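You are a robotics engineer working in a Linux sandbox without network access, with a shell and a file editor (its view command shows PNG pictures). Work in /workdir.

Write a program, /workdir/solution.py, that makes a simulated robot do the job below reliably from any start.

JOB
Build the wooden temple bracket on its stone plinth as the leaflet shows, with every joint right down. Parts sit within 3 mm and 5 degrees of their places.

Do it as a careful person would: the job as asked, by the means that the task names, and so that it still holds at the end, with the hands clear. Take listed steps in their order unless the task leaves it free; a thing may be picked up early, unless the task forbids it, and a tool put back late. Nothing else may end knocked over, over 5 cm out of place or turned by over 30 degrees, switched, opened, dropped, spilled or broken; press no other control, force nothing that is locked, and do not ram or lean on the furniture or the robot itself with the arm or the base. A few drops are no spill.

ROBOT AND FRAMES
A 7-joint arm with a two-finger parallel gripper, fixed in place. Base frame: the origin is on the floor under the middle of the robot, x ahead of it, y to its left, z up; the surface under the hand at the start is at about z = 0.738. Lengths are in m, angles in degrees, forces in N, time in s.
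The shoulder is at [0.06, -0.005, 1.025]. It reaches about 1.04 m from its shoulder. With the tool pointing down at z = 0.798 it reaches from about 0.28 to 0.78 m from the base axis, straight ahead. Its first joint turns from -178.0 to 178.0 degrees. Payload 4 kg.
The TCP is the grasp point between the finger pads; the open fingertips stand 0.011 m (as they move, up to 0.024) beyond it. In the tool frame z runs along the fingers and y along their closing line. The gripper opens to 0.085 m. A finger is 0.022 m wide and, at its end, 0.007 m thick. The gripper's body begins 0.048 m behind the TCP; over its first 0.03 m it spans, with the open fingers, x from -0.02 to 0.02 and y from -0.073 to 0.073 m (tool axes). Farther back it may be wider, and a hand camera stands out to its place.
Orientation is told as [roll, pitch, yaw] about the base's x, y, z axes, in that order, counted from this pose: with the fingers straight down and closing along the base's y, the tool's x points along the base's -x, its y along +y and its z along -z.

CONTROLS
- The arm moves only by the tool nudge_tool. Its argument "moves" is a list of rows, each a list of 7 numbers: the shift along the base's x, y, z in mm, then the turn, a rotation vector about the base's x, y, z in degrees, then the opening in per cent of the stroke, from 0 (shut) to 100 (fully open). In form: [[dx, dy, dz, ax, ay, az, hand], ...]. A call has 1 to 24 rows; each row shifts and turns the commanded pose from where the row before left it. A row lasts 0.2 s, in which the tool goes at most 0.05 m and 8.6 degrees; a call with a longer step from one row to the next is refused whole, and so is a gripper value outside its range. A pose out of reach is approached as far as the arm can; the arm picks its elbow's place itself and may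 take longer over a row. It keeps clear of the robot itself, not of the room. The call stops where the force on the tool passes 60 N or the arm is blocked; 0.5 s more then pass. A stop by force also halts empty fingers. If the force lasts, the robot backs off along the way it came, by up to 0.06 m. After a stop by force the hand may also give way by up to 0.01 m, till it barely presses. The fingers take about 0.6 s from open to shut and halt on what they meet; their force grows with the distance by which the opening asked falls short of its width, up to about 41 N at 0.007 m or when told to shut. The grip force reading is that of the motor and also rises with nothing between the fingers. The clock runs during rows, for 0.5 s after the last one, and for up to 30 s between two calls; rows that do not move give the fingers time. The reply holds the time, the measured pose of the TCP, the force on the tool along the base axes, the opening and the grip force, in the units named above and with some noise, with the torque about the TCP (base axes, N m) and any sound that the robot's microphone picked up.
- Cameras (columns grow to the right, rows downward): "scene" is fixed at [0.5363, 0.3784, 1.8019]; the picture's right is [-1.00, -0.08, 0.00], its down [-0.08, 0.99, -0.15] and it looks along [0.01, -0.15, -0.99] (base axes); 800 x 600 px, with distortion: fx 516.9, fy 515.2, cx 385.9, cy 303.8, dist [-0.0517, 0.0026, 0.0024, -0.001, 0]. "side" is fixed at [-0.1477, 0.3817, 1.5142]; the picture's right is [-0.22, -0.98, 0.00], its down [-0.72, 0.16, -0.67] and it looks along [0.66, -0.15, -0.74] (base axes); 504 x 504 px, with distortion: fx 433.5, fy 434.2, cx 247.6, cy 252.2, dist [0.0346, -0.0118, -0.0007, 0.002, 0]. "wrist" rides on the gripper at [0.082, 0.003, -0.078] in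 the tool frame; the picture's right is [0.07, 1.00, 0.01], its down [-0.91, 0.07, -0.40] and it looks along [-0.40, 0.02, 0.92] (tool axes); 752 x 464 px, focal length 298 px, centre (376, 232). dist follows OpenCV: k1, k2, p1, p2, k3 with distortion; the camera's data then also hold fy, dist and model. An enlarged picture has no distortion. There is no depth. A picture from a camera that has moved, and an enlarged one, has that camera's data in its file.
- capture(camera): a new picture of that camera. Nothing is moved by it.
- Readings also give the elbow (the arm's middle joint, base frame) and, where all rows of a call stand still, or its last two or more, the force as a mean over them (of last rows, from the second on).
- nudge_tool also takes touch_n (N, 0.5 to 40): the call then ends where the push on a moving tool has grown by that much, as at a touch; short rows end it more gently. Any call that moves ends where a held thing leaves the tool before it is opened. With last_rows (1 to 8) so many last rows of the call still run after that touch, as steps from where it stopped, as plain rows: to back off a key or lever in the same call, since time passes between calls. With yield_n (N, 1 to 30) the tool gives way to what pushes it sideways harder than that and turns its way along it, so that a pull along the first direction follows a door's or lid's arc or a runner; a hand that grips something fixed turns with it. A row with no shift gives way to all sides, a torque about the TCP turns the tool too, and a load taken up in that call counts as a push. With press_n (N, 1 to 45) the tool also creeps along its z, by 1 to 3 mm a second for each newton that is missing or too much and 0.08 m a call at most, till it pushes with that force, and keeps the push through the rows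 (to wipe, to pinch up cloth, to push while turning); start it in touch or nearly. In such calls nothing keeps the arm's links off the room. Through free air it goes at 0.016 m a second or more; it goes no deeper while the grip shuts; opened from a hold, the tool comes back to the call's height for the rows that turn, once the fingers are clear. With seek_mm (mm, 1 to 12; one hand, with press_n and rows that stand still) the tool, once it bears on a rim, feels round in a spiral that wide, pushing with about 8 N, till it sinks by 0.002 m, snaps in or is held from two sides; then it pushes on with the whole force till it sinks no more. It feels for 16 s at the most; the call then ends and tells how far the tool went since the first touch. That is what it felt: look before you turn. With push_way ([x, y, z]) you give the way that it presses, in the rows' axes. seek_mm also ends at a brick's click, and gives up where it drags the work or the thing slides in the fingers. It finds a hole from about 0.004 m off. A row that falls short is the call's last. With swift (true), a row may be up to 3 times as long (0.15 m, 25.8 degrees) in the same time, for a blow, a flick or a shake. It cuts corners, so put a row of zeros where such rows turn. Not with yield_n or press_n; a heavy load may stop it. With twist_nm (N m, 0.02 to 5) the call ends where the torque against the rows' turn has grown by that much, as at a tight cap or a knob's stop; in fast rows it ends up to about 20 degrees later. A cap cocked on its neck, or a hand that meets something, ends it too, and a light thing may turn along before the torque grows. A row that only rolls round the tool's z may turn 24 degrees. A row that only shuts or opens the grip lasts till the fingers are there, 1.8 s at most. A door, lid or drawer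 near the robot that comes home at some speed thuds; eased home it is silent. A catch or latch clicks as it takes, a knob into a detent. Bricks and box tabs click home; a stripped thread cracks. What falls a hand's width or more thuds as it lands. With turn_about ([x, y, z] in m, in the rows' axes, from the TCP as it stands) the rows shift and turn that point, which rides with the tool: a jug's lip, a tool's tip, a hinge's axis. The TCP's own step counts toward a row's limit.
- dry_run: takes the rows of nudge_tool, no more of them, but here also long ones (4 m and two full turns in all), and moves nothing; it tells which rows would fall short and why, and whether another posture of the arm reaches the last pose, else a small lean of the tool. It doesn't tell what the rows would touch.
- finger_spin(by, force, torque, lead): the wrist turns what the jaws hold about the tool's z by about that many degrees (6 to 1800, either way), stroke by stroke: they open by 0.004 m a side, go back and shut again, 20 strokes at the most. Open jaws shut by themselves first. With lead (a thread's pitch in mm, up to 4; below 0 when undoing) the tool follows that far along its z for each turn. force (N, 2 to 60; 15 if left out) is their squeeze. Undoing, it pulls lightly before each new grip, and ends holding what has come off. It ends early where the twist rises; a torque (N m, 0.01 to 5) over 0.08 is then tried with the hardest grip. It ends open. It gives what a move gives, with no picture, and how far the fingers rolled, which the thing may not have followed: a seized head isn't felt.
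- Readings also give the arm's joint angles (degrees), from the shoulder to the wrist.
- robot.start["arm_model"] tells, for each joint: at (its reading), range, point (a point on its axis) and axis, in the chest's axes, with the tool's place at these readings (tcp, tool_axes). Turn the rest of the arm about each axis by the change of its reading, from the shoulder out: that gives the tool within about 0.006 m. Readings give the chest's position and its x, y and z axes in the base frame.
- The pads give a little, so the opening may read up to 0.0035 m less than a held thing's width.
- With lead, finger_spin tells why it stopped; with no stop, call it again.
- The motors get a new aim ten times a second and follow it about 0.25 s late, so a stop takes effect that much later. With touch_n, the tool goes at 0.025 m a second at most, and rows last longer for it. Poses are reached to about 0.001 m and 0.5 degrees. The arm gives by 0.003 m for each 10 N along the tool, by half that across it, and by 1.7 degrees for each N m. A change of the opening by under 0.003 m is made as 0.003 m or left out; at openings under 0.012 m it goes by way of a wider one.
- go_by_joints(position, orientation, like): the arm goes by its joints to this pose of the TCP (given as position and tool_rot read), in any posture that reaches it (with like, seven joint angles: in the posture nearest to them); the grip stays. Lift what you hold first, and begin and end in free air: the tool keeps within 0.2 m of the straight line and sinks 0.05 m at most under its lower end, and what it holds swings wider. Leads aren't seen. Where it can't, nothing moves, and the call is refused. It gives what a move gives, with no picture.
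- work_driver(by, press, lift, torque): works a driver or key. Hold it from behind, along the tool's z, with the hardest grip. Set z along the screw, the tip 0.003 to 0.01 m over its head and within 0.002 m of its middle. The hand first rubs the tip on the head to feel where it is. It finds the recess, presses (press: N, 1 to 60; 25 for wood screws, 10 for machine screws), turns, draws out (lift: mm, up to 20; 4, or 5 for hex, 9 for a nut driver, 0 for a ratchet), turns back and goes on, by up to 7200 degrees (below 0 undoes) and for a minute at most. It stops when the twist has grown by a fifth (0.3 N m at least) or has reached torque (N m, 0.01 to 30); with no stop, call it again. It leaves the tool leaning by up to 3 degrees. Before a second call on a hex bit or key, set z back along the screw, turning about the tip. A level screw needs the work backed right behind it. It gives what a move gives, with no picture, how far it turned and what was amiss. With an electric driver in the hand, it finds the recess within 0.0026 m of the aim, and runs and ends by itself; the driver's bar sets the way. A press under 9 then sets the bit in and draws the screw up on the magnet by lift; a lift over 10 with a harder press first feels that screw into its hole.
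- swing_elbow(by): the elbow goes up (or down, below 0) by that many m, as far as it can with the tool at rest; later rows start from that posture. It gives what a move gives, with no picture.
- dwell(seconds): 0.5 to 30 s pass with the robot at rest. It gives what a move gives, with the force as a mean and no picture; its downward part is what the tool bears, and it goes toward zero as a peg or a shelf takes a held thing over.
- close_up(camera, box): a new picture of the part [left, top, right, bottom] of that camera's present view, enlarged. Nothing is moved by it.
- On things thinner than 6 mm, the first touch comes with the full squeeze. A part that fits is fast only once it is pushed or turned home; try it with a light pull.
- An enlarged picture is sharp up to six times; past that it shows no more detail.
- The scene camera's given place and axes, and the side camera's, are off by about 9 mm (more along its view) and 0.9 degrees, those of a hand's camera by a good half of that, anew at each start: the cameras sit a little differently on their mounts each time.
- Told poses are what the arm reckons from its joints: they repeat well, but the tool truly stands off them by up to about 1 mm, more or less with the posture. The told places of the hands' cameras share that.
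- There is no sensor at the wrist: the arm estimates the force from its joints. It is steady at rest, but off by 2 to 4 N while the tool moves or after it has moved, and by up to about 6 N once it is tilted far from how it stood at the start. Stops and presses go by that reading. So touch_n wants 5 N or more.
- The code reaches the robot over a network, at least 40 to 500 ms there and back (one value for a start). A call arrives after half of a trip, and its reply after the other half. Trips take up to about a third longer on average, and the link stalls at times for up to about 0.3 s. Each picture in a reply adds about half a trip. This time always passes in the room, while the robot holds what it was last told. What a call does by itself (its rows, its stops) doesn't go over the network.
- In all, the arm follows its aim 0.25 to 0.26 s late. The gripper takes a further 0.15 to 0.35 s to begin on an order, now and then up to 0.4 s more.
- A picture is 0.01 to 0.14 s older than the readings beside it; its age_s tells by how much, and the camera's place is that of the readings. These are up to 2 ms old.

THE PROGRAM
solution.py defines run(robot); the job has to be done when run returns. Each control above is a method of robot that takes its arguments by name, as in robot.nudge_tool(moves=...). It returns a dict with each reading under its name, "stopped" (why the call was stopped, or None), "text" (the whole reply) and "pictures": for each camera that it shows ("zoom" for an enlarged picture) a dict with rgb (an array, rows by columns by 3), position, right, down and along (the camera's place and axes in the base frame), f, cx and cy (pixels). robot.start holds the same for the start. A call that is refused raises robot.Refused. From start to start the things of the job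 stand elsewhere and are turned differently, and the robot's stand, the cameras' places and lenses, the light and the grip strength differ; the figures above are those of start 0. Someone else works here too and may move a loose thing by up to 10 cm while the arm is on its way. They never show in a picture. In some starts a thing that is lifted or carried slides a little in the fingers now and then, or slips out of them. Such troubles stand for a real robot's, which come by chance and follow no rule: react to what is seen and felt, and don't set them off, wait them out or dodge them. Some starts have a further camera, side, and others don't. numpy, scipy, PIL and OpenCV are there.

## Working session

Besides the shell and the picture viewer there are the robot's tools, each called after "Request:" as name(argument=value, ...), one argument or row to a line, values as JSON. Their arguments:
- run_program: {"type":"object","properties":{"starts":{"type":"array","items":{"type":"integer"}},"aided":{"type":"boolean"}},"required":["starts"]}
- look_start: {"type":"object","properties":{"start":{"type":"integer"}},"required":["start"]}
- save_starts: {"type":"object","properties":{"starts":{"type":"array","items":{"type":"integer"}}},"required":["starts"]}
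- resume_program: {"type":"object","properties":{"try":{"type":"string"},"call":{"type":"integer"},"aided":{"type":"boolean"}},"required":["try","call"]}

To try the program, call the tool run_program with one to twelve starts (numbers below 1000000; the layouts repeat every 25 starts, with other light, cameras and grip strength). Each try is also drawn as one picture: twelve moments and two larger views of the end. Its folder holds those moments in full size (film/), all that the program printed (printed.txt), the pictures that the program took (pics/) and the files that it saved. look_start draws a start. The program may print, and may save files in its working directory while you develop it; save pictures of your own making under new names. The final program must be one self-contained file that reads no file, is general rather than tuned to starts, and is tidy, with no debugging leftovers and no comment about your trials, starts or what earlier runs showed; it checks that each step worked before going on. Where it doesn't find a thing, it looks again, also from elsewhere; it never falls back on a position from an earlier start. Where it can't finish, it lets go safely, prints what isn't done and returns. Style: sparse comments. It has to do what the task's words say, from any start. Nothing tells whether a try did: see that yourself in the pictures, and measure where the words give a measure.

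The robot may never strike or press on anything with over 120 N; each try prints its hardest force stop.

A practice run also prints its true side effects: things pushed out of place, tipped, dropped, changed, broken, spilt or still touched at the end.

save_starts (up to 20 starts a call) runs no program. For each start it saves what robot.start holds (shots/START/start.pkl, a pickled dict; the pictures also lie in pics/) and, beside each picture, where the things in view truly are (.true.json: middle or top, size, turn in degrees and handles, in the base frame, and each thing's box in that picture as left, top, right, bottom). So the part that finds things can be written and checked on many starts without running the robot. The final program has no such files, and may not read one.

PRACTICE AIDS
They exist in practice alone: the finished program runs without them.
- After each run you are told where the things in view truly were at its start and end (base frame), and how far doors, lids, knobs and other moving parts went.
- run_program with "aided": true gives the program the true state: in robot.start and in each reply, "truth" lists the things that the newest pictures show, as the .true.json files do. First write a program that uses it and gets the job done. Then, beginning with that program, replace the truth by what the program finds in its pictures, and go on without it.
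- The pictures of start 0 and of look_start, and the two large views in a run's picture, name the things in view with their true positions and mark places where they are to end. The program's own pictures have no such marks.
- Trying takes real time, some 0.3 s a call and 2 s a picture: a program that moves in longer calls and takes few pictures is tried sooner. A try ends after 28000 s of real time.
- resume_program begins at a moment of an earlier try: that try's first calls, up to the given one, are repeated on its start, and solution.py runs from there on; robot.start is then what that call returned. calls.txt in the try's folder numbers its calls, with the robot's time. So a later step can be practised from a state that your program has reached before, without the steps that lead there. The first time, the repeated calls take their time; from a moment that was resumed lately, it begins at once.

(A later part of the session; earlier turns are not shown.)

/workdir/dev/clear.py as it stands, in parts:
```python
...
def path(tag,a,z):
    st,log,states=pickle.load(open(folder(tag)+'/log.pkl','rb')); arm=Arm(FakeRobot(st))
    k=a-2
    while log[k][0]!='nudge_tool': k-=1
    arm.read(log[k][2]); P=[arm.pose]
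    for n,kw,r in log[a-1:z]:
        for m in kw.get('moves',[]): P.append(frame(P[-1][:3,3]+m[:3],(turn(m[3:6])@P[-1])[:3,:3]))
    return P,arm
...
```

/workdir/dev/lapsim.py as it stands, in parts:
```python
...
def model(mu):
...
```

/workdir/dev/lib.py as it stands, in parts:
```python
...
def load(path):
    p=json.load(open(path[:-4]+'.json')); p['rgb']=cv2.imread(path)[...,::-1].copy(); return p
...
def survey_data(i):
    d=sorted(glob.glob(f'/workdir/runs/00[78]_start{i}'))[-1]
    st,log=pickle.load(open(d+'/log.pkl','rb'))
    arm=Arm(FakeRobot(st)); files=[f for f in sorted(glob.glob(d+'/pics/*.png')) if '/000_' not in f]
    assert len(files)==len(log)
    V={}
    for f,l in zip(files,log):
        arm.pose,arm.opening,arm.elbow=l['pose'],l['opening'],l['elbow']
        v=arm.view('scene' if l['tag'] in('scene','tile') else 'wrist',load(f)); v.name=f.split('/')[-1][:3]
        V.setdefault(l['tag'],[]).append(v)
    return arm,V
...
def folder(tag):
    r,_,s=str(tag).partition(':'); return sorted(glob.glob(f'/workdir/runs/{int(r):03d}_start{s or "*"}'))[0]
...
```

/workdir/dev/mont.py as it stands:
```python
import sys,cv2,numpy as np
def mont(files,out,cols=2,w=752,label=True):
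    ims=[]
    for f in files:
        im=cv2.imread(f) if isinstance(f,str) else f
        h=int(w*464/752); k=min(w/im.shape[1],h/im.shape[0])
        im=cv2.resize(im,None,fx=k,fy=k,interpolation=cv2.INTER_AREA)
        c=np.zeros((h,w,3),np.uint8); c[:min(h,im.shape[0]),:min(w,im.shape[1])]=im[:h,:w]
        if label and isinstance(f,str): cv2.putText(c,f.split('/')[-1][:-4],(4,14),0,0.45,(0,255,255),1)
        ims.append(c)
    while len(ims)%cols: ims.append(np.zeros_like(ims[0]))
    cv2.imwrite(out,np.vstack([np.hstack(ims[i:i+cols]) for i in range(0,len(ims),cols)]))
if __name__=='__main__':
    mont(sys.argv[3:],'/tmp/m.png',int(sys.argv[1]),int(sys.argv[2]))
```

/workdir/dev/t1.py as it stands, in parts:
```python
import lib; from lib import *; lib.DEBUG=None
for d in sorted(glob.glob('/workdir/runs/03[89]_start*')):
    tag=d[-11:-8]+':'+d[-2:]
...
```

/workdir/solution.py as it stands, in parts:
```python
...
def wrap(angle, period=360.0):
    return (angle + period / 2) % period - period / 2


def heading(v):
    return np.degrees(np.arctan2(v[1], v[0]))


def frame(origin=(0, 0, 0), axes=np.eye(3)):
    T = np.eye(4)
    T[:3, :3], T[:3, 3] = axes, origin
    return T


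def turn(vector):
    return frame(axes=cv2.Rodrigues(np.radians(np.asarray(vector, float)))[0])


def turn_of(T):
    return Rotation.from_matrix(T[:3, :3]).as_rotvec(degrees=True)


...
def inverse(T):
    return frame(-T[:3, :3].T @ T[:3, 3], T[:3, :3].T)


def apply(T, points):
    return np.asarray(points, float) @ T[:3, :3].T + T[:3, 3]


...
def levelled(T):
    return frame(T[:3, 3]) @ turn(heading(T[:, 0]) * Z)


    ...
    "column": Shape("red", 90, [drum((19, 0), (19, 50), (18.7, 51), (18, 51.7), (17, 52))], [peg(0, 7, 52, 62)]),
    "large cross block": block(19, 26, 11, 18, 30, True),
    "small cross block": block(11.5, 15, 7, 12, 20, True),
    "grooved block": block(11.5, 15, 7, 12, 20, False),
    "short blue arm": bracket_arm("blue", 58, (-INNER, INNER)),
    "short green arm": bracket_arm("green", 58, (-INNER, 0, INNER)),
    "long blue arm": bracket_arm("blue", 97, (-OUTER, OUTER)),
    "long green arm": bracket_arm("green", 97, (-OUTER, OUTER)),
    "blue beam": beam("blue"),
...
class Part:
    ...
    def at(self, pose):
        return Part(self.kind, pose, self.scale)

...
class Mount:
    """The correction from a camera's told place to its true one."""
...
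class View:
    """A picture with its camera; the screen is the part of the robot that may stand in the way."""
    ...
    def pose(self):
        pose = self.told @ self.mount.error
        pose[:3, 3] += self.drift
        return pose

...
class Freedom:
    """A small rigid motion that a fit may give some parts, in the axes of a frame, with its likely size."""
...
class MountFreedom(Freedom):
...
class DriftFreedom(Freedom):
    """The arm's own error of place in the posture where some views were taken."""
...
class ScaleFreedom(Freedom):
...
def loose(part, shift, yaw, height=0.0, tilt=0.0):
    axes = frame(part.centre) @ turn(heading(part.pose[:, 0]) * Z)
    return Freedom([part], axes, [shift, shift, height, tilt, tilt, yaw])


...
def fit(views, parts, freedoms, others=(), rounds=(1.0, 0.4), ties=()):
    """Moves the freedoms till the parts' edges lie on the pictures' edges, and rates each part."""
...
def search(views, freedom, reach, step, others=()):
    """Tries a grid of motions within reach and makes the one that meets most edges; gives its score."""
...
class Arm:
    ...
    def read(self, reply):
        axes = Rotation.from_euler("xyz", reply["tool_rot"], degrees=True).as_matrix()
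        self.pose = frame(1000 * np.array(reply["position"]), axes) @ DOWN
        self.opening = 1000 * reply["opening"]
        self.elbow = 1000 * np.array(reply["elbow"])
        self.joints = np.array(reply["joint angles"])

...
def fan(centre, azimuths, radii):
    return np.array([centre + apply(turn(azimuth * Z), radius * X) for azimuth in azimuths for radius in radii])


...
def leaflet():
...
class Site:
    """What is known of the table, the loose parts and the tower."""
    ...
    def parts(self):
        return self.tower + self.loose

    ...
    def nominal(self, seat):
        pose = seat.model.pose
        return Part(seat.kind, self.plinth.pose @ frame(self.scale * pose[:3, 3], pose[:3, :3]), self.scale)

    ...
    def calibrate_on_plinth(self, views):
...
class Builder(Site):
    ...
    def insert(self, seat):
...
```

View /tmp/m1.png

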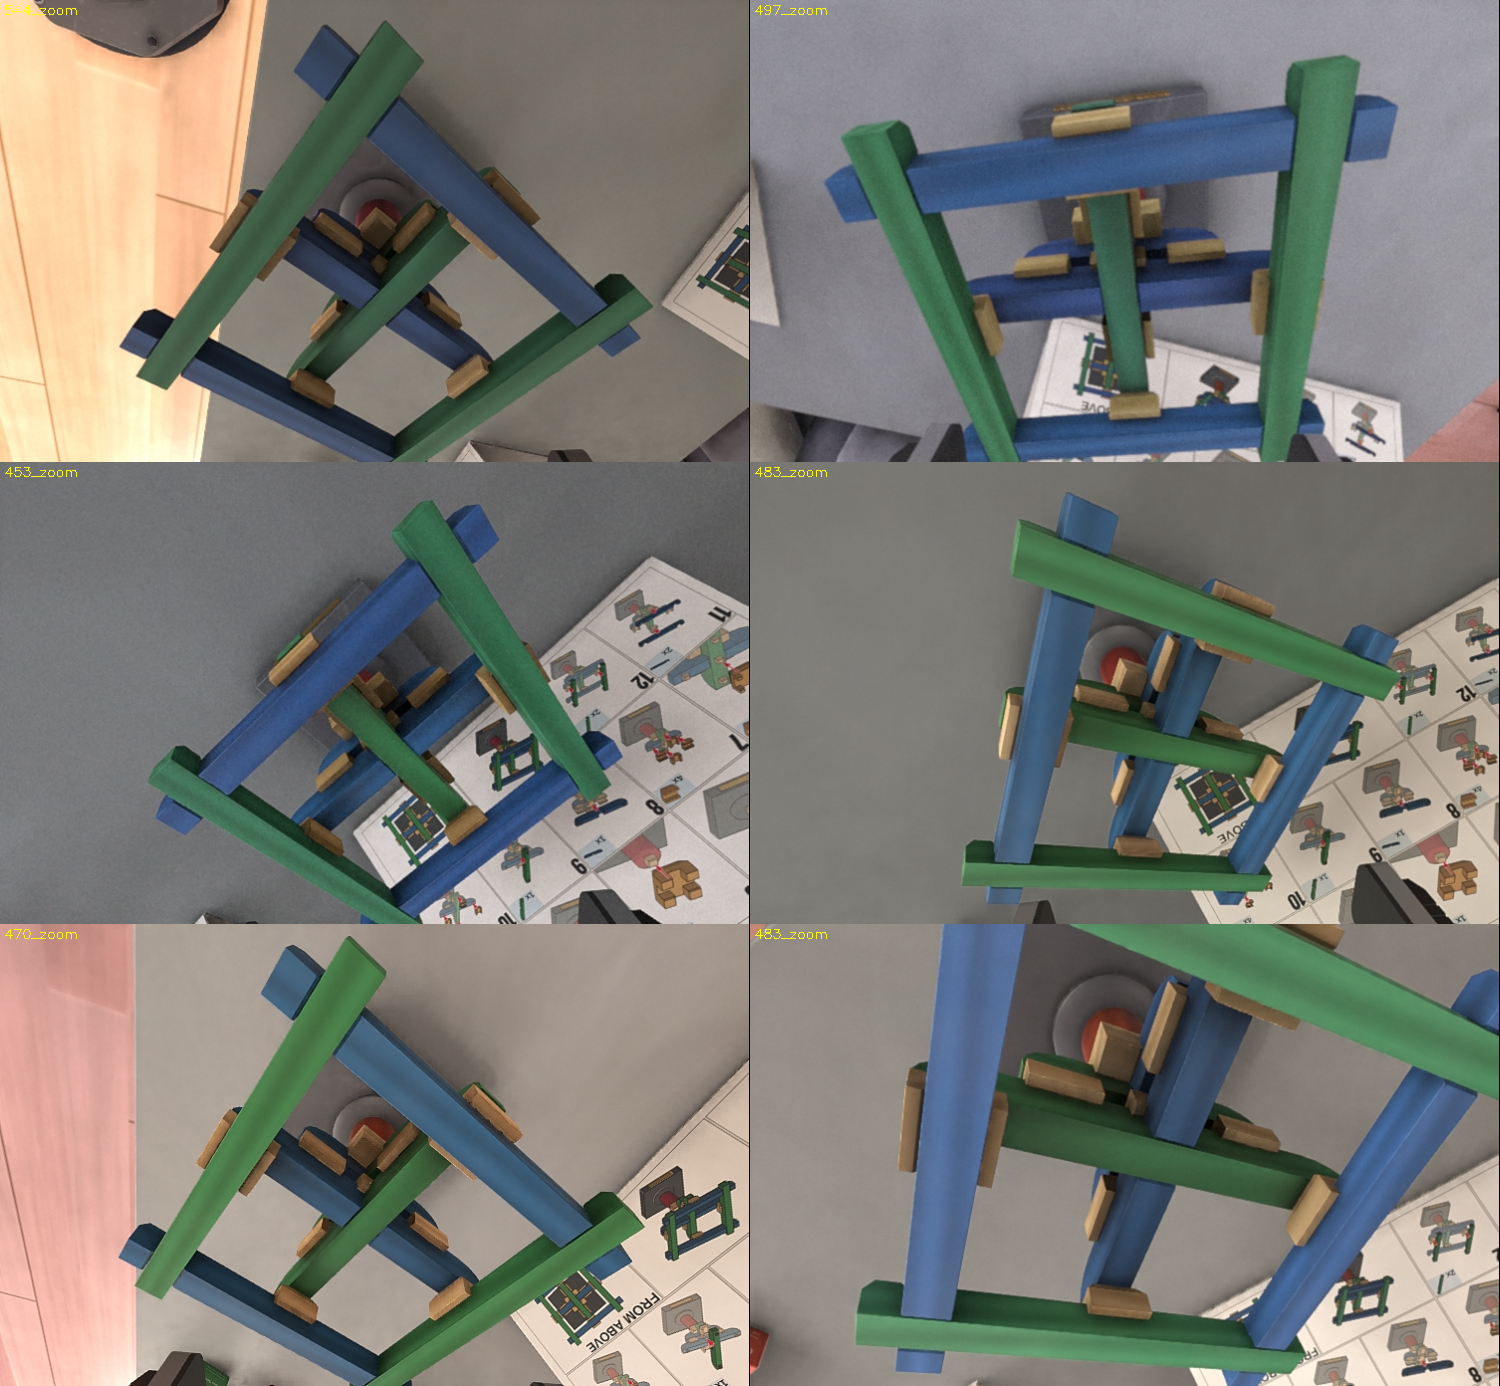

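View /tmp/m2.png

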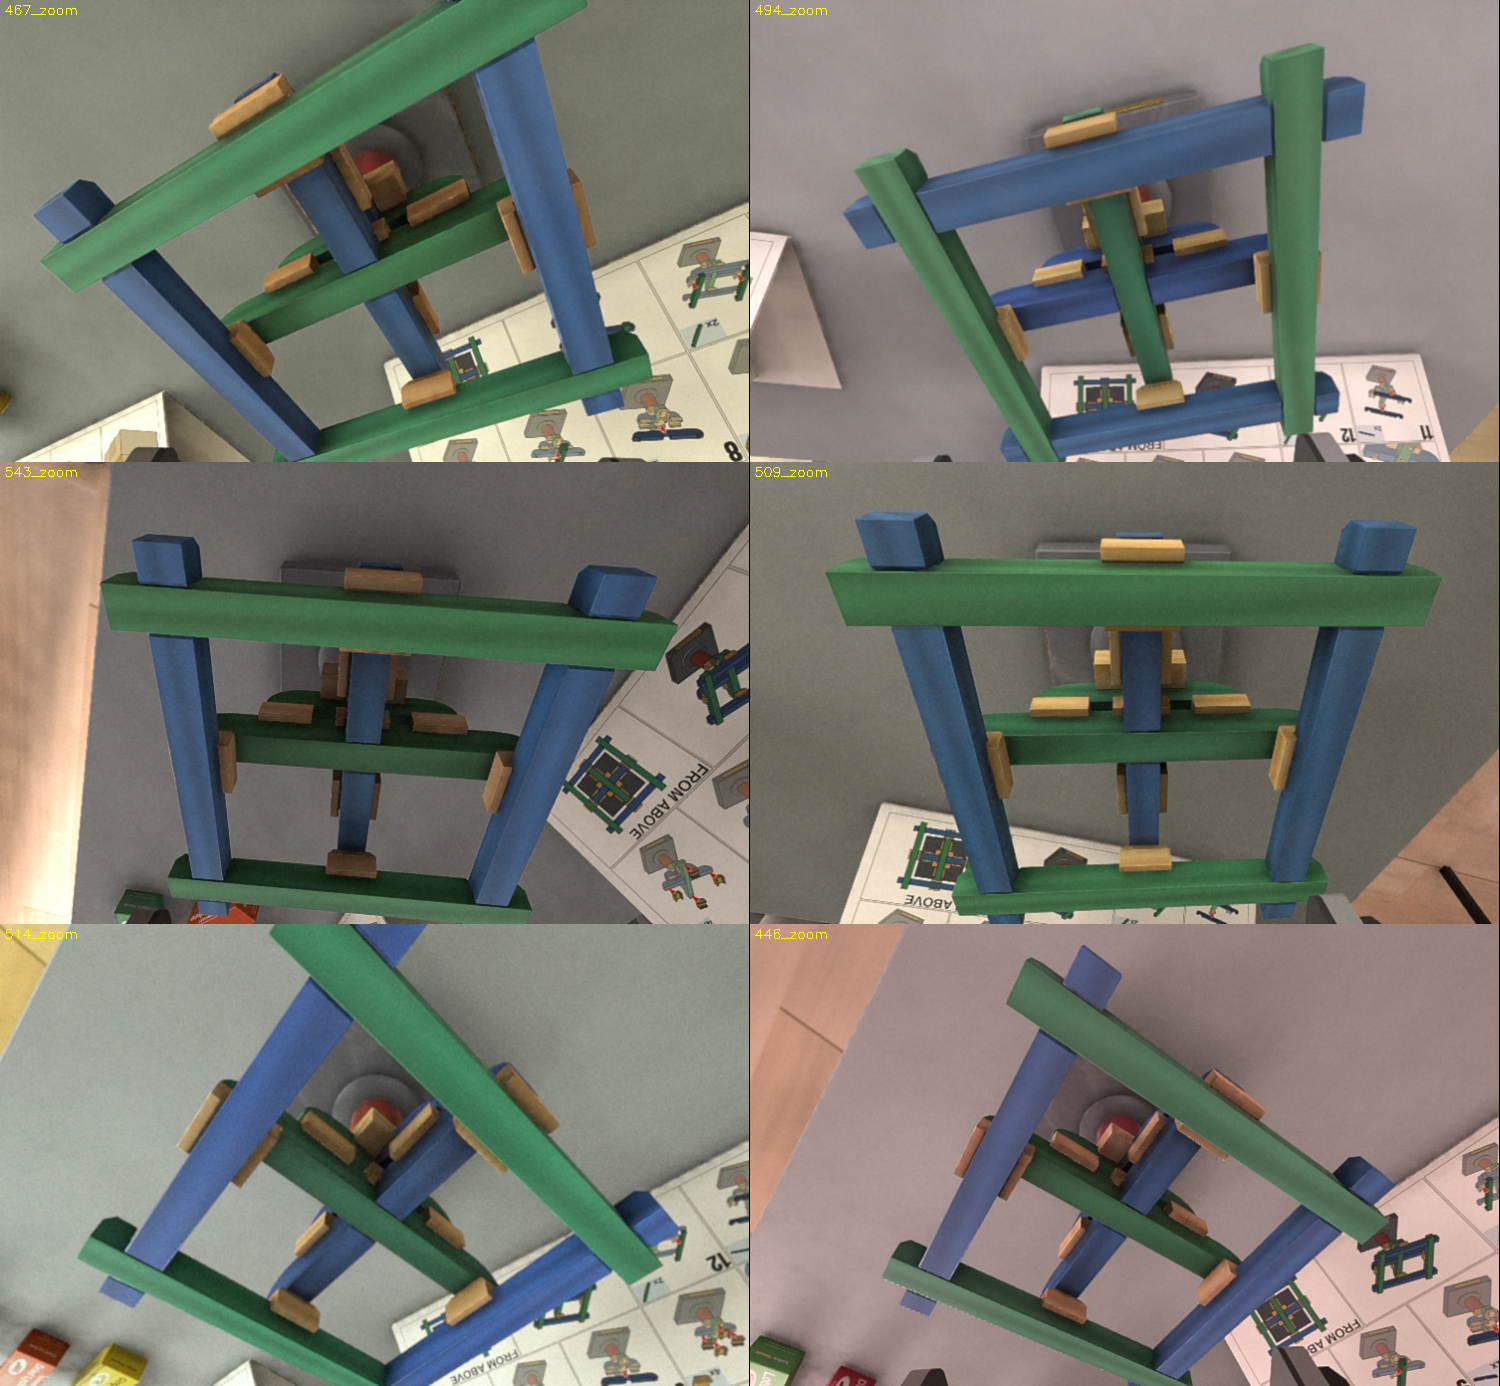

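```bash
cd /workdir; cat > dev/meas.py <<'E'
import sys,json,glob
sys.path.insert(0,'/workdir')
from solution import *
from PIL import Image
ORDER=["plinth","column","large cross block","short blue arm","short green arm"]+["grooved block"]*4+["small cross block","long blue arm","long green arm"]+["grooved block"]*4
def measure(folder,text):
    t=np.array(text.replace(';',' ').split(),float).reshape(16,4)
    s=(t[5:,2].max()-t[0,2])/(174-24); table=t[0,2]-24*s
    seats=leaflet(); P=frame([*t[0,:2],table])@turn(t[0,3]*Z)
    nom=lambda q:Part(q.kind,P@frame(s*q.model.pose[:3,3],q.model.pose[:3,:3]),s)
    d=[];a=[];parts={}
    for kind,row in zip(ORDER,t):
        q=min((q for q in seats if q.kind==kind),key=lambda q:np.linalg.norm(nom(q).centre-row[:3]))
        assert q not in parts
        n=nom(q); off=row[:3]-n.centre; off[2]*=kind!='plinth'
        da=wrap(row[3]-heading(n.pose[:,0]),n.shape.symmetry)
        d.append(np.linalg.norm(off));a.append(abs(da)); parts[q]=n.at(frame(off*(1,1,0))@n.pose@turn(da*Z))
    m=Mount();views=[]
    for f in sorted(glob.glob(folder+'/pics/*.png'))[-3:]:
        p=json.load(open(f[:-3]+'json'));p['rgb']=np.array(Image.open(f).convert('RGB'));views.append(View(p,m))
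    beams={q:nom(q) for q in seats if 'beam' in q.kind}; allp=list(parts.values())+list(beams.values())
    for v in views:
        tw=[p.at(p.pose) for p in allp[3:]]
        search([v],Freedom(tw,frame(tw[-1].centre,v.pose[:3,:3]),[1]*6),[14,14,14,0,0,0],1.5)
        v.drift=allp[3].centre-tw[0].centre
        v.mount=Mount()
        fit([v],allp,[MountFreedom(v.mount,[5,5,5,1,1,1])],rounds=(2.5,1.5,0.8))
    fit(views,allp,[MountFreedom(v.mount,[5,5,5,1,1,1]) for v in views]+[loose(b,3,3,3,3) for b in beams.values()],rounds=(1.5,0.8,0.4))
    off=[b.centre-nom(q).centre for q,b in beams.items()]
    ang=[np.linalg.norm(turn_of(inverse(nom(q).pose)@b.pose)) for q,b in beams.items()]
    print(folder,'listed %.1f mm %.0f deg | beams %.1f mm, dz %.1f, %.1f deg, match %.2f'%(max(d),max(a),max(map(np.linalg.norm,off)),max(abs(o[2]) for o in off),max(ang),min(b.quality for b in beams.values())))
for line in open(sys.argv[2]):
    k,text=line.split(':'); measure(f'/workdir/runs/{sys.argv[1]}_start{k}',text)
E
cat > /tmp/t045.txt <<'E'
79: 516 271 764 -161; 516 270 805 19; 516 270 842 109; 516 270 860 19; 516 270 860 109; 595 297 916 -71; 558 284 879 -161; 544 191 916 -161; 531 228 879 -71; 516 270 879 -161; 516 270 897 -161; 516 270 897 109; 475 256 879 19; 489 348 916 -161; 502 311 879 -71; 438 242 916 108
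80: 558 377 775 -14; 558 377 820 -15; 558 378 859 75; 558 377 878 -15; 558 378 878 -105; 569 422 899 -104; 643 355 938 75; 579 463 938 166; 472 400 938 -105; 558 377 899 -15; 557 377 917 -15; 558 378 917 -104; 546 333 899 -105; 513 389 899 -15; 535 292 938 166; 603 365 899 165
81: 645 318 765 -50; 645 318 805 131; 645 318 841 -50; 645 319 859 -50; 645 318 859 40; 618 351 877 130; 593 381 913 41; 612 291 877 40; 677 346 877 -139; 645 319 877 -140; 645 319 894 130; 645 319 894 40; 707 371 913 -50; 672 287 877 130; 583 266 913 130; 697 257 913 41
82: 622 314 755 -18; 622 314 794 162; 623 314 828 161; 623 314 845 -18; 623 314 845 71; 610 276 862 72; 598 241 897 162; 648 388 897 162; 697 290 897 73; 623 314 862 -108; 623 314 879 162; 623 314 879 -109; 636 353 862 71; 661 302 862 -18; 549 339 897 73; 584 327 862 -18
83: 644 269 761 -161; 644 269 802 -161; 644 269 838 19; 644 269 856 -161; 644 269 856 109; 566 241 910 109; 721 296 910 109; 671 191 910 -161; 618 346 910 19; 644 269 874 -71; 644 269 891 19; 644 269 891 109; 630 309 874 109; 658 228 874 -71; 685 283 874 19; 603 254 874 19
84: 432 208 762 169; 432 207 807 79; 432 208 846 79; 432 208 865 -10; 432 208 865 -100; 386 216 886 -10; 345 224 925 -100; 416 121 925 -11; 440 253 886 -100; 432 208 886 -10; 432 208 904 -11; 432 208 904 80; 424 162 886 80; 448 295 925 169; 519 192 925 -100; 478 199 886 170
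85: 538 290 757 180; 539 289 799 -90; 539 290 837 -1; 539 289 856 179; 539 289 856 89; 539 374 913 -180; 625 288 913 -91; 538 204 913 -1; 494 290 875 180; 539 289 875 -91; 539 289 893 179; 539 289 893 90; 538 244 875 90; 454 291 913 89; 539 334 875 90; 584 289 875 179
86: 605 214 765 -29; 605 215 806 62; 605 215 842 -28; 606 215 860 -28; 606 215 860 -118; 678 176 914 -118; 643 287 914 152; 586 177 879 63; 643 195 879 -28; 605 215 879 152; 605 215 895 152; 605 214 895 63; 568 142 914 -28; 625 253 879 63; 533 253 914 -118; 568 235 879 152
87: 569 363 769 151; 569 363 812 62; 569 363 850 -118; 569 363 869 -28; 569 363 869 -118; 548 323 889 -118; 493 404 927 62; 529 384 889 152; 590 403 889 62; 569 363 889 152; 569 363 907 152; 569 364 907 62; 645 323 927 61; 609 342 889 -28; 529 287 927 152; 609 440 927 -28
88: 553 311 760 58; 553 311 803 58; 553 312 841 149; 553 311 860 -121; 553 311 860 -31; 597 384 918 148; 529 273 880 -121; 479 356 918 -122; 577 350 880 59; 553 311 880 59; 553 311 898 -121; 553 311 898 -31; 626 266 918 58; 591 287 880 -32; 514 334 880 149; 508 237 918 -32
89: 512 301 761 -37; 513 301 804 -127; 513 301 842 53; 513 300 861 -37; 513 301 861 53; 540 337 881 53; 461 231 919 143; 445 353 919 -127; 582 248 919 -127; 513 300 881 53; 513 300 899 -37; 513 300 899 53; 564 370 919 143; 477 328 881 -37; 549 273 881 142; 486 265 881 53
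90: 481 308 761 -31; 482 309 801 149; 481 309 837 -32; 482 309 854 -32; 482 309 854 58; 413 352 908 59; 524 378 908 -31; 550 268 908 59; 504 345 873 58; 482 309 873 59; 482 309 889 149; 482 309 889 58; 439 241 908 -31; 459 273 873 -122; 518 287 873 149; 446 331 873 -31
E
python dev/meas.py 045 /tmp/t045.txt
for k in 79 80 81 82 83 84 85 86 87 88 89 90; do echo -n "$k "; awk '{printf "%s", ($4=="nudge_tool"?"n":$4=="close_up"?"C":substr($4,1,1))}' runs/045_start$k/calls.txt | python -c "
import sys,re
s=sys.stdin.read()
print(''.join(str(min(len(x),9)) for x in s.split('C'))[28:])"; done
```

```text
/workdir/runs/045_start79 listed 2.0 mm 1 deg | beams 2.0 mm, dz 0.3, 0.8 deg, match 0.93
/workdir/runs/045_start80 listed 2.1 mm 1 deg | beams 1.9 mm, dz 0.3, 0.9 deg, match 0.76
/workdir/runs/045_start81 listed 1.6 mm 1 deg | beams 1.9 mm, dz 0.3, 0.7 deg, match 0.84
/workdir/runs/045_start82 listed 2.0 mm 1 deg | beams 1.5 mm, dz 0.6, 0.7 deg, match 0.90
/workdir/runs/045_start83 listed 1.8 mm 0 deg | beams 1.7 mm, dz 0.6, 0.8 deg, match 0.94
/workdir/runs/045_start84 listed 1.3 mm 1 deg | beams 1.1 mm, dz 0.3, 0.8 deg, match 0.91
/workdir/runs/045_start85 listed 2.6 mm 1 deg | beams 3.1 mm, dz 0.3, 1.0 deg, match 0.85
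/workdir/runs/045_start86 listed 2.6 mm 2 deg | beams 2.8 mm, dz 0.3, 1.3 deg, match 0.86
/workdir/runs/045_start87 listed 2.4 mm 1 deg | beams 1.1 mm, dz 0.3, 0.7 deg, match 0.80
/workdir/runs/045_start88 listed 1.8 mm 1 deg | beams 1.4 mm, dz 0.4, 0.9 deg, match 0.87
/workdir/runs/045_start89 listed 2.0 mm 1 deg | beams 1.7 mm, dz 0.3, 0.6 deg, match 0.87
/workdir/runs/045_start90 listed 2.8 mm 1 deg | beams 1.8 mm, dz 0.4, 0.8 deg, match 0.95
79 00025212281211211225212152122622235312162123621226512252121621225222225212252122521215212175123521236222212282111215612112164222122
80 0030002521225212163122622225212252122521225212263121521236222322352122531226212284122521225412362222212622222119212
81 0001551225212162122622225212252122531225212252121621225222253122621226212352121531236212262222212252222122
82 5212253121521226222252122821236212252122621215312372222721226512252122531215212262122522763222212264222122
83 000002521225212152122622225212252122521225212252121521225222253122521225312262121521227212252222212652221229122
84 000111112112182123621215212252223621226212252122751236212155122522226212252122621225212152123621225222211264222122
85 0211111721226212152122622227212252122521225412252121621226522235312252122521228212152122521225222212272222122
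86 00003025212255122721226222252123521236212263122521227212252222521225212355122521215212363122622222212622222119212
87 000111153122812112112252122621225222254123531225212252122521216212341211211216222252122521215512275121521226212252222122622222119123
88 0000116655122531216212262223531225212362122541226212152122532225312252122621225512162126221122111551236222212262222211
89 00015312263121521225222272122621225312252122521226212282121212225222352121531235212363121631236212255222122622221219122
90 152122541216212252222521225212252122521225212172122522226212252122531225312152124721236222212262222122
```

```bash
cd /workdir; grep -n "INSPECT" -r src dev/x_debug.py | cut -c1-260; ls runs/045_start85/pics/*.png | head -26 | xargs -n1 basename | tr '\n' ' '; cat > dev/meas2.py <<'E'
import sys,json,glob,types
sys.path.insert(0,'/workdir')
from solution import *
from PIL import Image
ORDER=["plinth","column","large cross block","short blue arm","short green arm"]+["grooved block"]*4+["small cross block","long blue arm","long green arm"]+["grooved block"]*4
def load(f,m):
    p=json.load(open(f[:-3]+'json'));p['rgb']=np.array(Image.open(f).convert('RGB'));return View(p,m)
def measure(folder,text):
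    t=np.array(text.replace(';',' ').split(),float).reshape(16,4)
    top=t[t[:,2]>t[:,2].max()-3]; s=np.linalg.norm(top[:,:2]-top[:,:2].mean(0),axis=1).mean()/82
    files=sorted(glob.glob(folder+'/pics/*.png'))[3:]; m=Mount()
    first=[load(f,m) for f in itertools.takewhile(lambda f:'zoom' in f,files)]
    last=[load(f,m) for f in files[-3:]]
    pl=Part('plinth',frame([*t[0,:2],t[0,2]-24*s])@turn(t[0,3]*Z),s)
    site=Site.__new__(Site); site.seats=leaflet(); site.seats[0].part=pl; site.loose=[]
    site.arm=types.SimpleNamespace(mounts={'wrist':m}); site.table_points=fan(pl.pose[:3,3],range(0,360,10),(100,120,140))
    try: site.calibrate_on_plinth(first)
    except Trouble as e: print(e)
    site.scale=s; pl.pose=levelled(pl.pose)
    twins={q:site.nominal(q) for q in site.seats[1:]}; tw=list(twins.values())
    for v in last:
        c=[p.at(p.pose) for p in tw[2:]]
        search([v],Freedom(c,frame(c[-1].centre,v.pose[:3,:3]),[1]*6),[5,5,5,0,0,0],0.8); v.drift=tw[2].centre-c[0].centre
    used=[v for v in first if v.drift.any()]; site.scale=s
    fr=[loose(pl,2,2,2),ScaleFreedom([pl],0.02),MountFreedom(m,[3,3,3,.5,.5,.5]),Freedom(tw,frame(pl.centre),[3,3,3,0,0,2])]+[DriftFreedom([v],0.3) for v in used+last]+[loose(p,1,1.5) for p in tw]
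    fit(used,[pl],fr[:3]+fr[4:4+len(used)],rounds=(0.6,))
    import solution
    old=solution.trace_all
    solution.trace_all=lambda views,parts,others,reach,stride=1: old(used,[pl],[],reach)+old(last,parts,[],reach)
    fit(used+last,[pl]+tw,fr,rounds=(1.5,0.8,0.4)); solution.trace_all=old
    off={q:(p.centre-site.nominal(q).centre)[:2] for q,p in twins.items()}
    # the truth again, with the plinth's turn and the size unrounded, and its middle as near as rounding allows
    yaw=heading(pl.pose[:,0]); mid=t[0,:2]+0.3*(t[1,:2]-t[0,:2])
    P=frame([*mid,0])@turn(yaw*Z); d=[]
    for kind,row in zip(ORDER,t):
        d.append(min(np.linalg.norm(apply(P,s*q.model.pose[:3,3])[:2]-row[:2]) for q in site.seats if q.kind==kind))
    g=lambda f:max(np.linalg.norm(o) for q,o in off.items() if f(q))
    print(folder[-8:],'yaw %.2f s %.3f/%.3f truth %.1f | pictures: top blocks %.1f beams %.1f'%(yaw,s,pl.scale,max(d),g(lambda q:q.step==10),g(lambda q:q.step>10)),
      'shift truth',(top[:,:2].mean(0)-mid).round(1),'pics',np.mean([o for q,o in off.items() if q.step==10],0).round(1),flush=True)
for line in open(sys.argv[2]):
    k,text=line.split(':'); measure(f'/workdir/runs/{sys.argv[1]}_start{k}',text)
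E
python dev/meas2.py 045 /tmp/t045.txt
```

```text
src/g_build.py:495:        DEBUG and DEBUG('INSPECT', np.array([np.linalg.norm(s.part.centre - self.nominal(s).centre) for s in self.seats if s.part]))
000_scene.png 000_side.png 000_wrist.png 004_zoom.png 006_zoom.png 008_zoom.png 011_zoom.png 013_zoom.png 015_zoom.png 017_zoom.png 020_zoom.png 022_zoom.png 024_zoom.png 026_zoom.png 029_zoom.png 031_zoom.png 034_zoom.png 036_zoom.png 039_zoom.png 041_zoom.png 044_zoom.png 046_zoom.png 050_scene.png 052_scene.png 053_zoom.png 054_zoom.png _start79 yaw -161.51 s 1.014/1.015 truth 2.5 | pictures: top blocks 1.9 beams 1.1 shift truth [ 0.5 -1.2] pics [ 0.1 -1. ]
_start80 yaw -14.39 s 1.077/1.083 truth 1.2 | pictures: top blocks 1.2 beams 0.7 shift truth [-0.8  0.5] pics [-0.1 -0.3]
_start81 yaw -49.36 s 0.989/0.986 truth 1.7 | pictures: top blocks 1.7 beams 1.5 shift truth [0.  0.8] pics [0.1 1. ]
_start82 yaw -17.82 s 0.949/0.950 truth 2.2 | pictures: top blocks 1.7 beams 1.3 shift truth [1.  0.5] pics [ 0.7 -0.3]
_start83 yaw -161.00 s 1.001/1.002 truth 1.3 | pictures: top blocks 0.7 beams 1.5 shift truth [ 0.  -0.5] pics [-0.3 -0.2]
_start84 yaw 169.05 s 1.079/1.078 truth 1.1 | pictures: top blocks 1.1 beams 0.5 shift truth [0.  0.3] pics [0.2 0.6]
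_start85 yaw 179.54 s 1.040/1.039 truth 1.8 | pictures: top blocks 1.3 beams 1.8 shift truth [ 0.7 -0.4] pics [ 0.9 -0.1]
_start86 yaw -28.33 s 0.998/1.000 truth 1.9 | pictures: top blocks 1.7 beams 1.2 shift truth [0.5 0.2] pics [0. 0.]
_start87 yaw 151.56 s 1.051/1.052 truth 1.6 | pictures: top blocks 1.3 beams 0.6 shift truth [0.  0.5] pics [0.4 0.2]
_start88 yaw 58.55 s 1.049/1.053 truth 1.0 | pictures: top blocks 1.3 beams 1.3 shift truth [-0.5 -0.2] pics [-0.3 -0.9]
_start89 yaw -37.36 s 1.054/1.059 truth 1.7 | pictures: top blocks 1.6 beams 1.6 shift truth [ 0.7 -0.5] pics [ 0.3 -1. ]
_start90 yaw -30.82 s 0.981/0.983 truth 2.6 | pictures: top blocks 1.6 beams 1.4 shift truth [0.2 1.4] pics [-0.1  0.5]
```

```bash
cd /workdir; cat > dev/pat.py <<'E'
import sys,json,glob,numpy as np,os
for line in open(sys.argv[2]):
    k,text=line.split(':'); t=np.array(text.replace(';',' ').split(),float).reshape(16,4)
    out=[];seen=False
    for f in sorted(glob.glob(f'/workdir/runs/{sys.argv[1]}_start{k}/pics/*.json'))[3:]:
        p=json.load(open(f)); e=1000*np.array(p['position']); n=os.path.basename(f)[:3]
        if e[2]>1500: seen=True; c='s'
        elif not seen: continue
        else:
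            h=e[2]-t[0,2]+24; r=np.linalg.norm(e[:2]-t[0,:2])
            ray=np.array(p['along'])+(376-p['cx'])/p['f']*np.array(p['right'])+(232-p['cy'])/p['f']*np.array(p['down'])
            c='L' if h<215 else 't' if r<135 and h<385 else 'V'
        out.append(' '+n+c if c=='L' else c)
    print(k,''.join(out).replace('s',''))
E
python dev/pat.py 045 /tmp/t045.txt
```

```text
79  068L 075L 079L 082L 085L 089LVtVVVV 118L 120L 124L 128Ltt 140Lt 146Ltttt 164Ltttt 187Ltttt 205Ltttt 226Ltttt 246Ltttt 268Ltttt 285Ltttt 304Lttttt 326Ltttt 344Ltttt 362Ltttt 379Ltttt 396Ltttt 420Ltttt 438LtVVtVVV 467LVVVVVV 491L 497LVVVVVV 520LttttVVV
80  078Lt 089L 092Lt 099Ltttt 117Ltttt 139Ltttt 161Ltttt 180Ltttt 199Ltttt 218Ltttt 236Ltttt 256Ltttt 275Lttttttt 307LVVVV 325Ltttt 344LVVVV 363Ltttt 387LVVVV 404Ltttt 425LttttVVV 454LttttVVVtVVV
81  070L 077L 084L 087Lt 094Ltt 106Lt 112Ltttt 133Ltttt 154Ltttt 173Ltttt 192Ltttt 212Ltttt 230Ltttt 247Ltttt 267Ltttt 286Ltttt 305Ltttt 324LVVVV 345Ltttt 362Ltttt 382Ltttt 401LtttttVVV 432LttttVVV
82  064L 071L 075L 078L 081L 085Ltt 099Lt 105Ltttt 125Ltttt 147Ltttt 166Ltttt 189Ltttt 210Ltttt 228Ltttt 246Ltttt 267Ltttt 289Ltttt 309Ltttt 331Ltttt 349Ltttt 367LVVVV 385Ltttt 405Ltt 417L 426LtttttVVV 458LttttVVV
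83  073L 081L 084L 087L 090L 094Ltt 107Lt 113Ltttt 132Ltttt 154Ltttt 173Ltttt 192Ltttt 211Ltttt 230Ltttt 247Ltttt 265Ltttt 285Ltttt 304LVtVt 322LVtVV 341Ltttt 359Ltttt 378Ltttt 397LttttVVV 425LttttVVVtVVV
84 VtVVVV 086L 089L 093L 095Lt 109L 112Lt 120Ltttt 139Ltttt 158Ltttt 179Ltttt 199Ltttt 219Ltttt 238Ltttt 262Ltttt 281Ltttt 302Ltttt 321Ltttt 340LVVVV 358Ltttt 378Ltttt 394Ltttt 413Ltttt 432LttttVVV 459LttttVVV
85 VtVtV 079L 089L 092L 095L 098L 102Ltt 115Lt 121Ltttt 141Ltttt 162Ltttt 183Ltttt 202Ltttt 220Ltttt 241Ltttt 258Ltttt 278Lttttt 305Ltttt 324LVVVV 342Ltttt 360LVttt 380Ltttt 398Ltttt 416LttttVVV 444LVVVVVVV
86  081L 089L 092L 095Lt 102Ltttt 125Ltttt 147Ltttt 168Ltttt 188Ltttt 208Ltttt 228Ltttt 249Ltttt 267Ltttt 287Ltttt 307LVVVV 325Ltttt 344LVVVV 365Ltttt 382Ltttt 401Ltttt 421LVVVVVVVV 452LttttVVVtVVV
87 Vtt 080Lt 092L 095Lt 102LVtVVVVV 132L 135L 139Ltttt 158Ltttt 178Ltttt 198Ltttt 220Ltttt 239Ltttt 258Ltttt 276Ltttt 293Ltttt 313LVVtVVVVVV 342Ltttt 362Ltttt 380LVVVV 397Ltttt 418LVVVV 439Ltttt 457Ltttt 476LttttVVV 503LttttVVVtVVV
88 V 072L 080L 089L 097L 103L 106Lt 112Ltt 126Lt 132Ltttt 153Ltttt 175Ltttt 195Ltttt 215Ltttt 235Ltttt 256Ltttt 274Ltttt 292Ltttt 312LVVVV 331Ltttt 349Ltttt 368LVV 383LV 389LttttVtVVVVtVV 436Ltttt 457LttttVVV 486LttttVVV
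89  070Ltt 085Lt 092Ltttt 113Ltttt 133Ltttt 154Ltttt 175Ltttt 195Ltttt 214Ltttt 233Ltttt 252Ltttt 271LVVVVVVtVV 307Ltttt 328LVVVV 345LVVVV 365LVVVV 384Ltttt 403Ltttt 424Ltttt 443LttttVVV 473LttttVVVtVVV
90  064L 071L 075L 078Lt 085Ltt 100Lt 106Ltttt 127Ltttt 147Ltttt 166Ltttt 185Ltttt 204Ltttt 222Ltttt 239Ltttt 260Ltttt 279LVVVV 299Ltttt 317Ltttt 336Ltttt 354Ltttt 374Ltttt 395LttttVVV 424LttttVVV
```

```bash
cd /workdir; sel(){ for f in runs/045_start$1/pics/*.png; do n=$(basename $f | cut -c1-3); n=$((10#$n)); [ $n -ge $2 -a $n -le $3 ] && echo $f; done | head -$4; }; python dev/mont.py 8 240 $(sel 79 89 120 8) $(sel 79 438 467 8) $(sel 79 468 497 8) $(sel 87 102 132 8) $(sel 87 313 342 8) $(sel 89 271 307 8) $(sel 88 389 436 8) $(sel 80 275 306 8) $(sel 86 421 451 8) $(sel 82 405 440 8)
```

```text
(no output)
```

View /tmp/m.png

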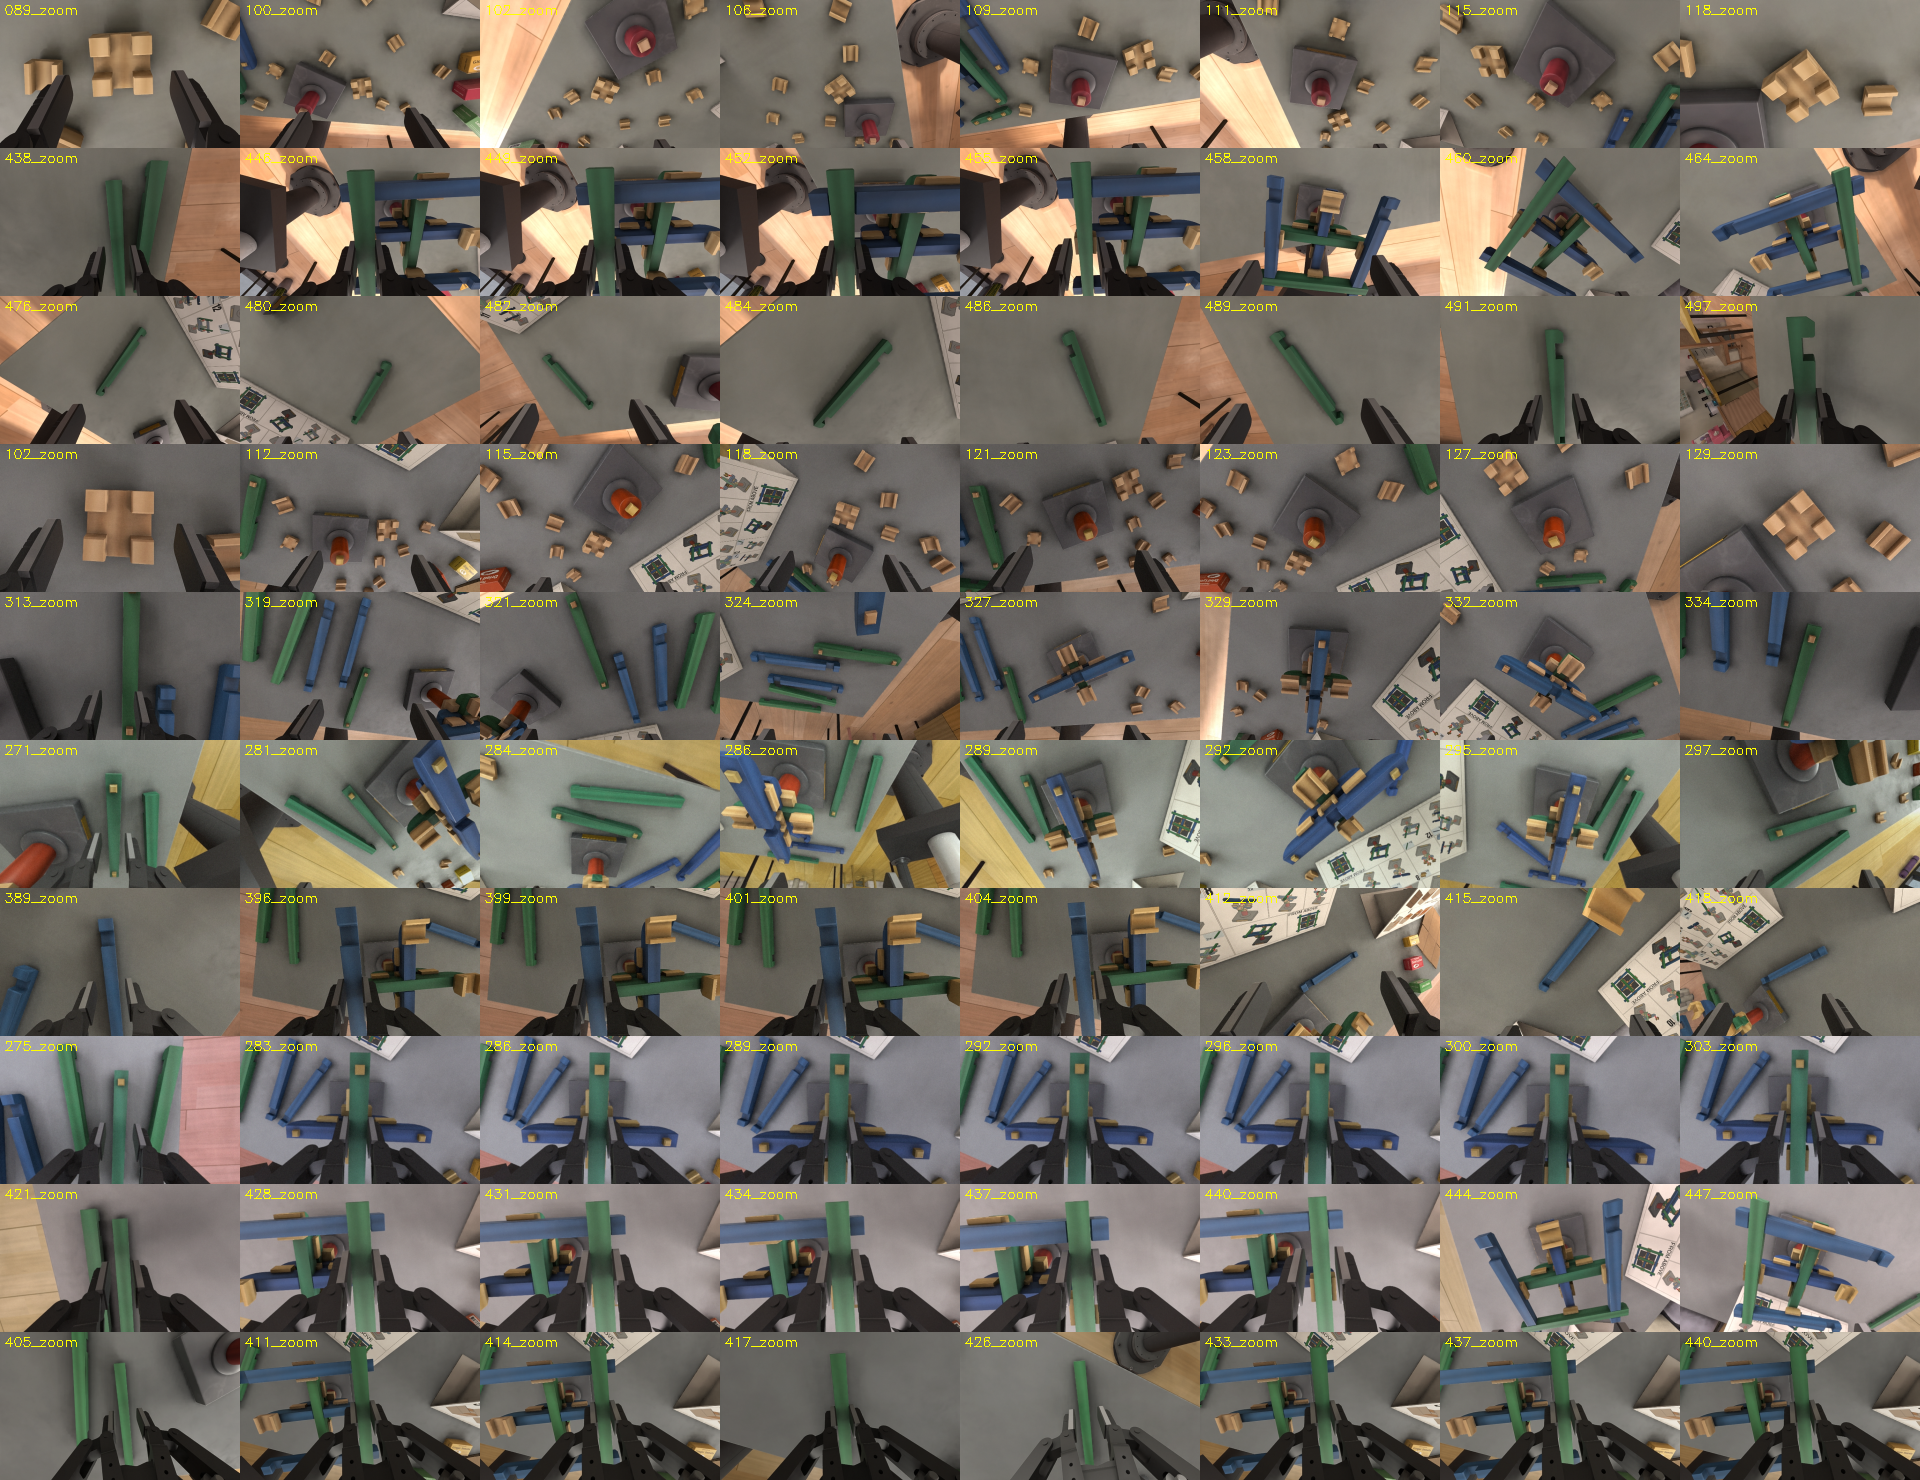

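```bash
cd /workdir; python - <<'E'
import glob,os
for k,pic in ((79,89),(79,467),(87,102),(87,313),(89,271),(88,404),(79,146),(89,252)):
    d=f'runs/045_start{k}'
    pics=[int(os.path.basename(f)[:3]) for f in sorted(glob.glob(d+'/pics/*.png'))[3:]]
    calls=[l.split() for l in open(d+'/calls.txt') if l[0].isdigit()]
    idx=[i for i,c in enumerate(calls) if c[3] in('close_up','capture')]
    j=pics.index(pic); a,b=idx[j],idx[j+1]
    print(k,pic,'call',calls[a][0],[(round(float(calls[i][1])-float(calls[i-1][1]),1),*calls[i][4:]) for i in range(a+1,b)])
E
cmp solution.py /tmp/final_045.py && cmp solution.py runs/045_start90/solution.py && echo same
```

```text
79 89 call 76 [(1.6,), (2.2,), (2.1,), (1.1,), (1.9,), (1.4,), (1.0,), (2.8,)]
79 467 call 424 [(1.4,), (1.8,), (1.5,), (1.0,), (2.8,), (1.3,), (1.5,), (2.3,)]
87 102 call 83 [(1.8,), (2.5,), (2.2,), (1.4,), (2.6,), (1.8,), (1.4,), (2.7,)]
87 313 call 274 [(1.4,), (2.5,), (5.8,), (1.2,)]
89 271 call 237 [(1.6,), (1.9,), (1.4,), (1.1,), (1.7,), (1.5,), (1.9,), (5.2,)]
88 404 call 363 [(5.4,), (2.7,), (3.5,), (1.8,), (2.4,), (3.8,)]
79 146 call 123 [(1.2,), (1.5,), (1.4,), (1.1,), (5.5,)]
89 252 call 219 [(1.4,), (1.8,), (1.6,), (1.2,), (6.1,), (3.8,)]
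same
```

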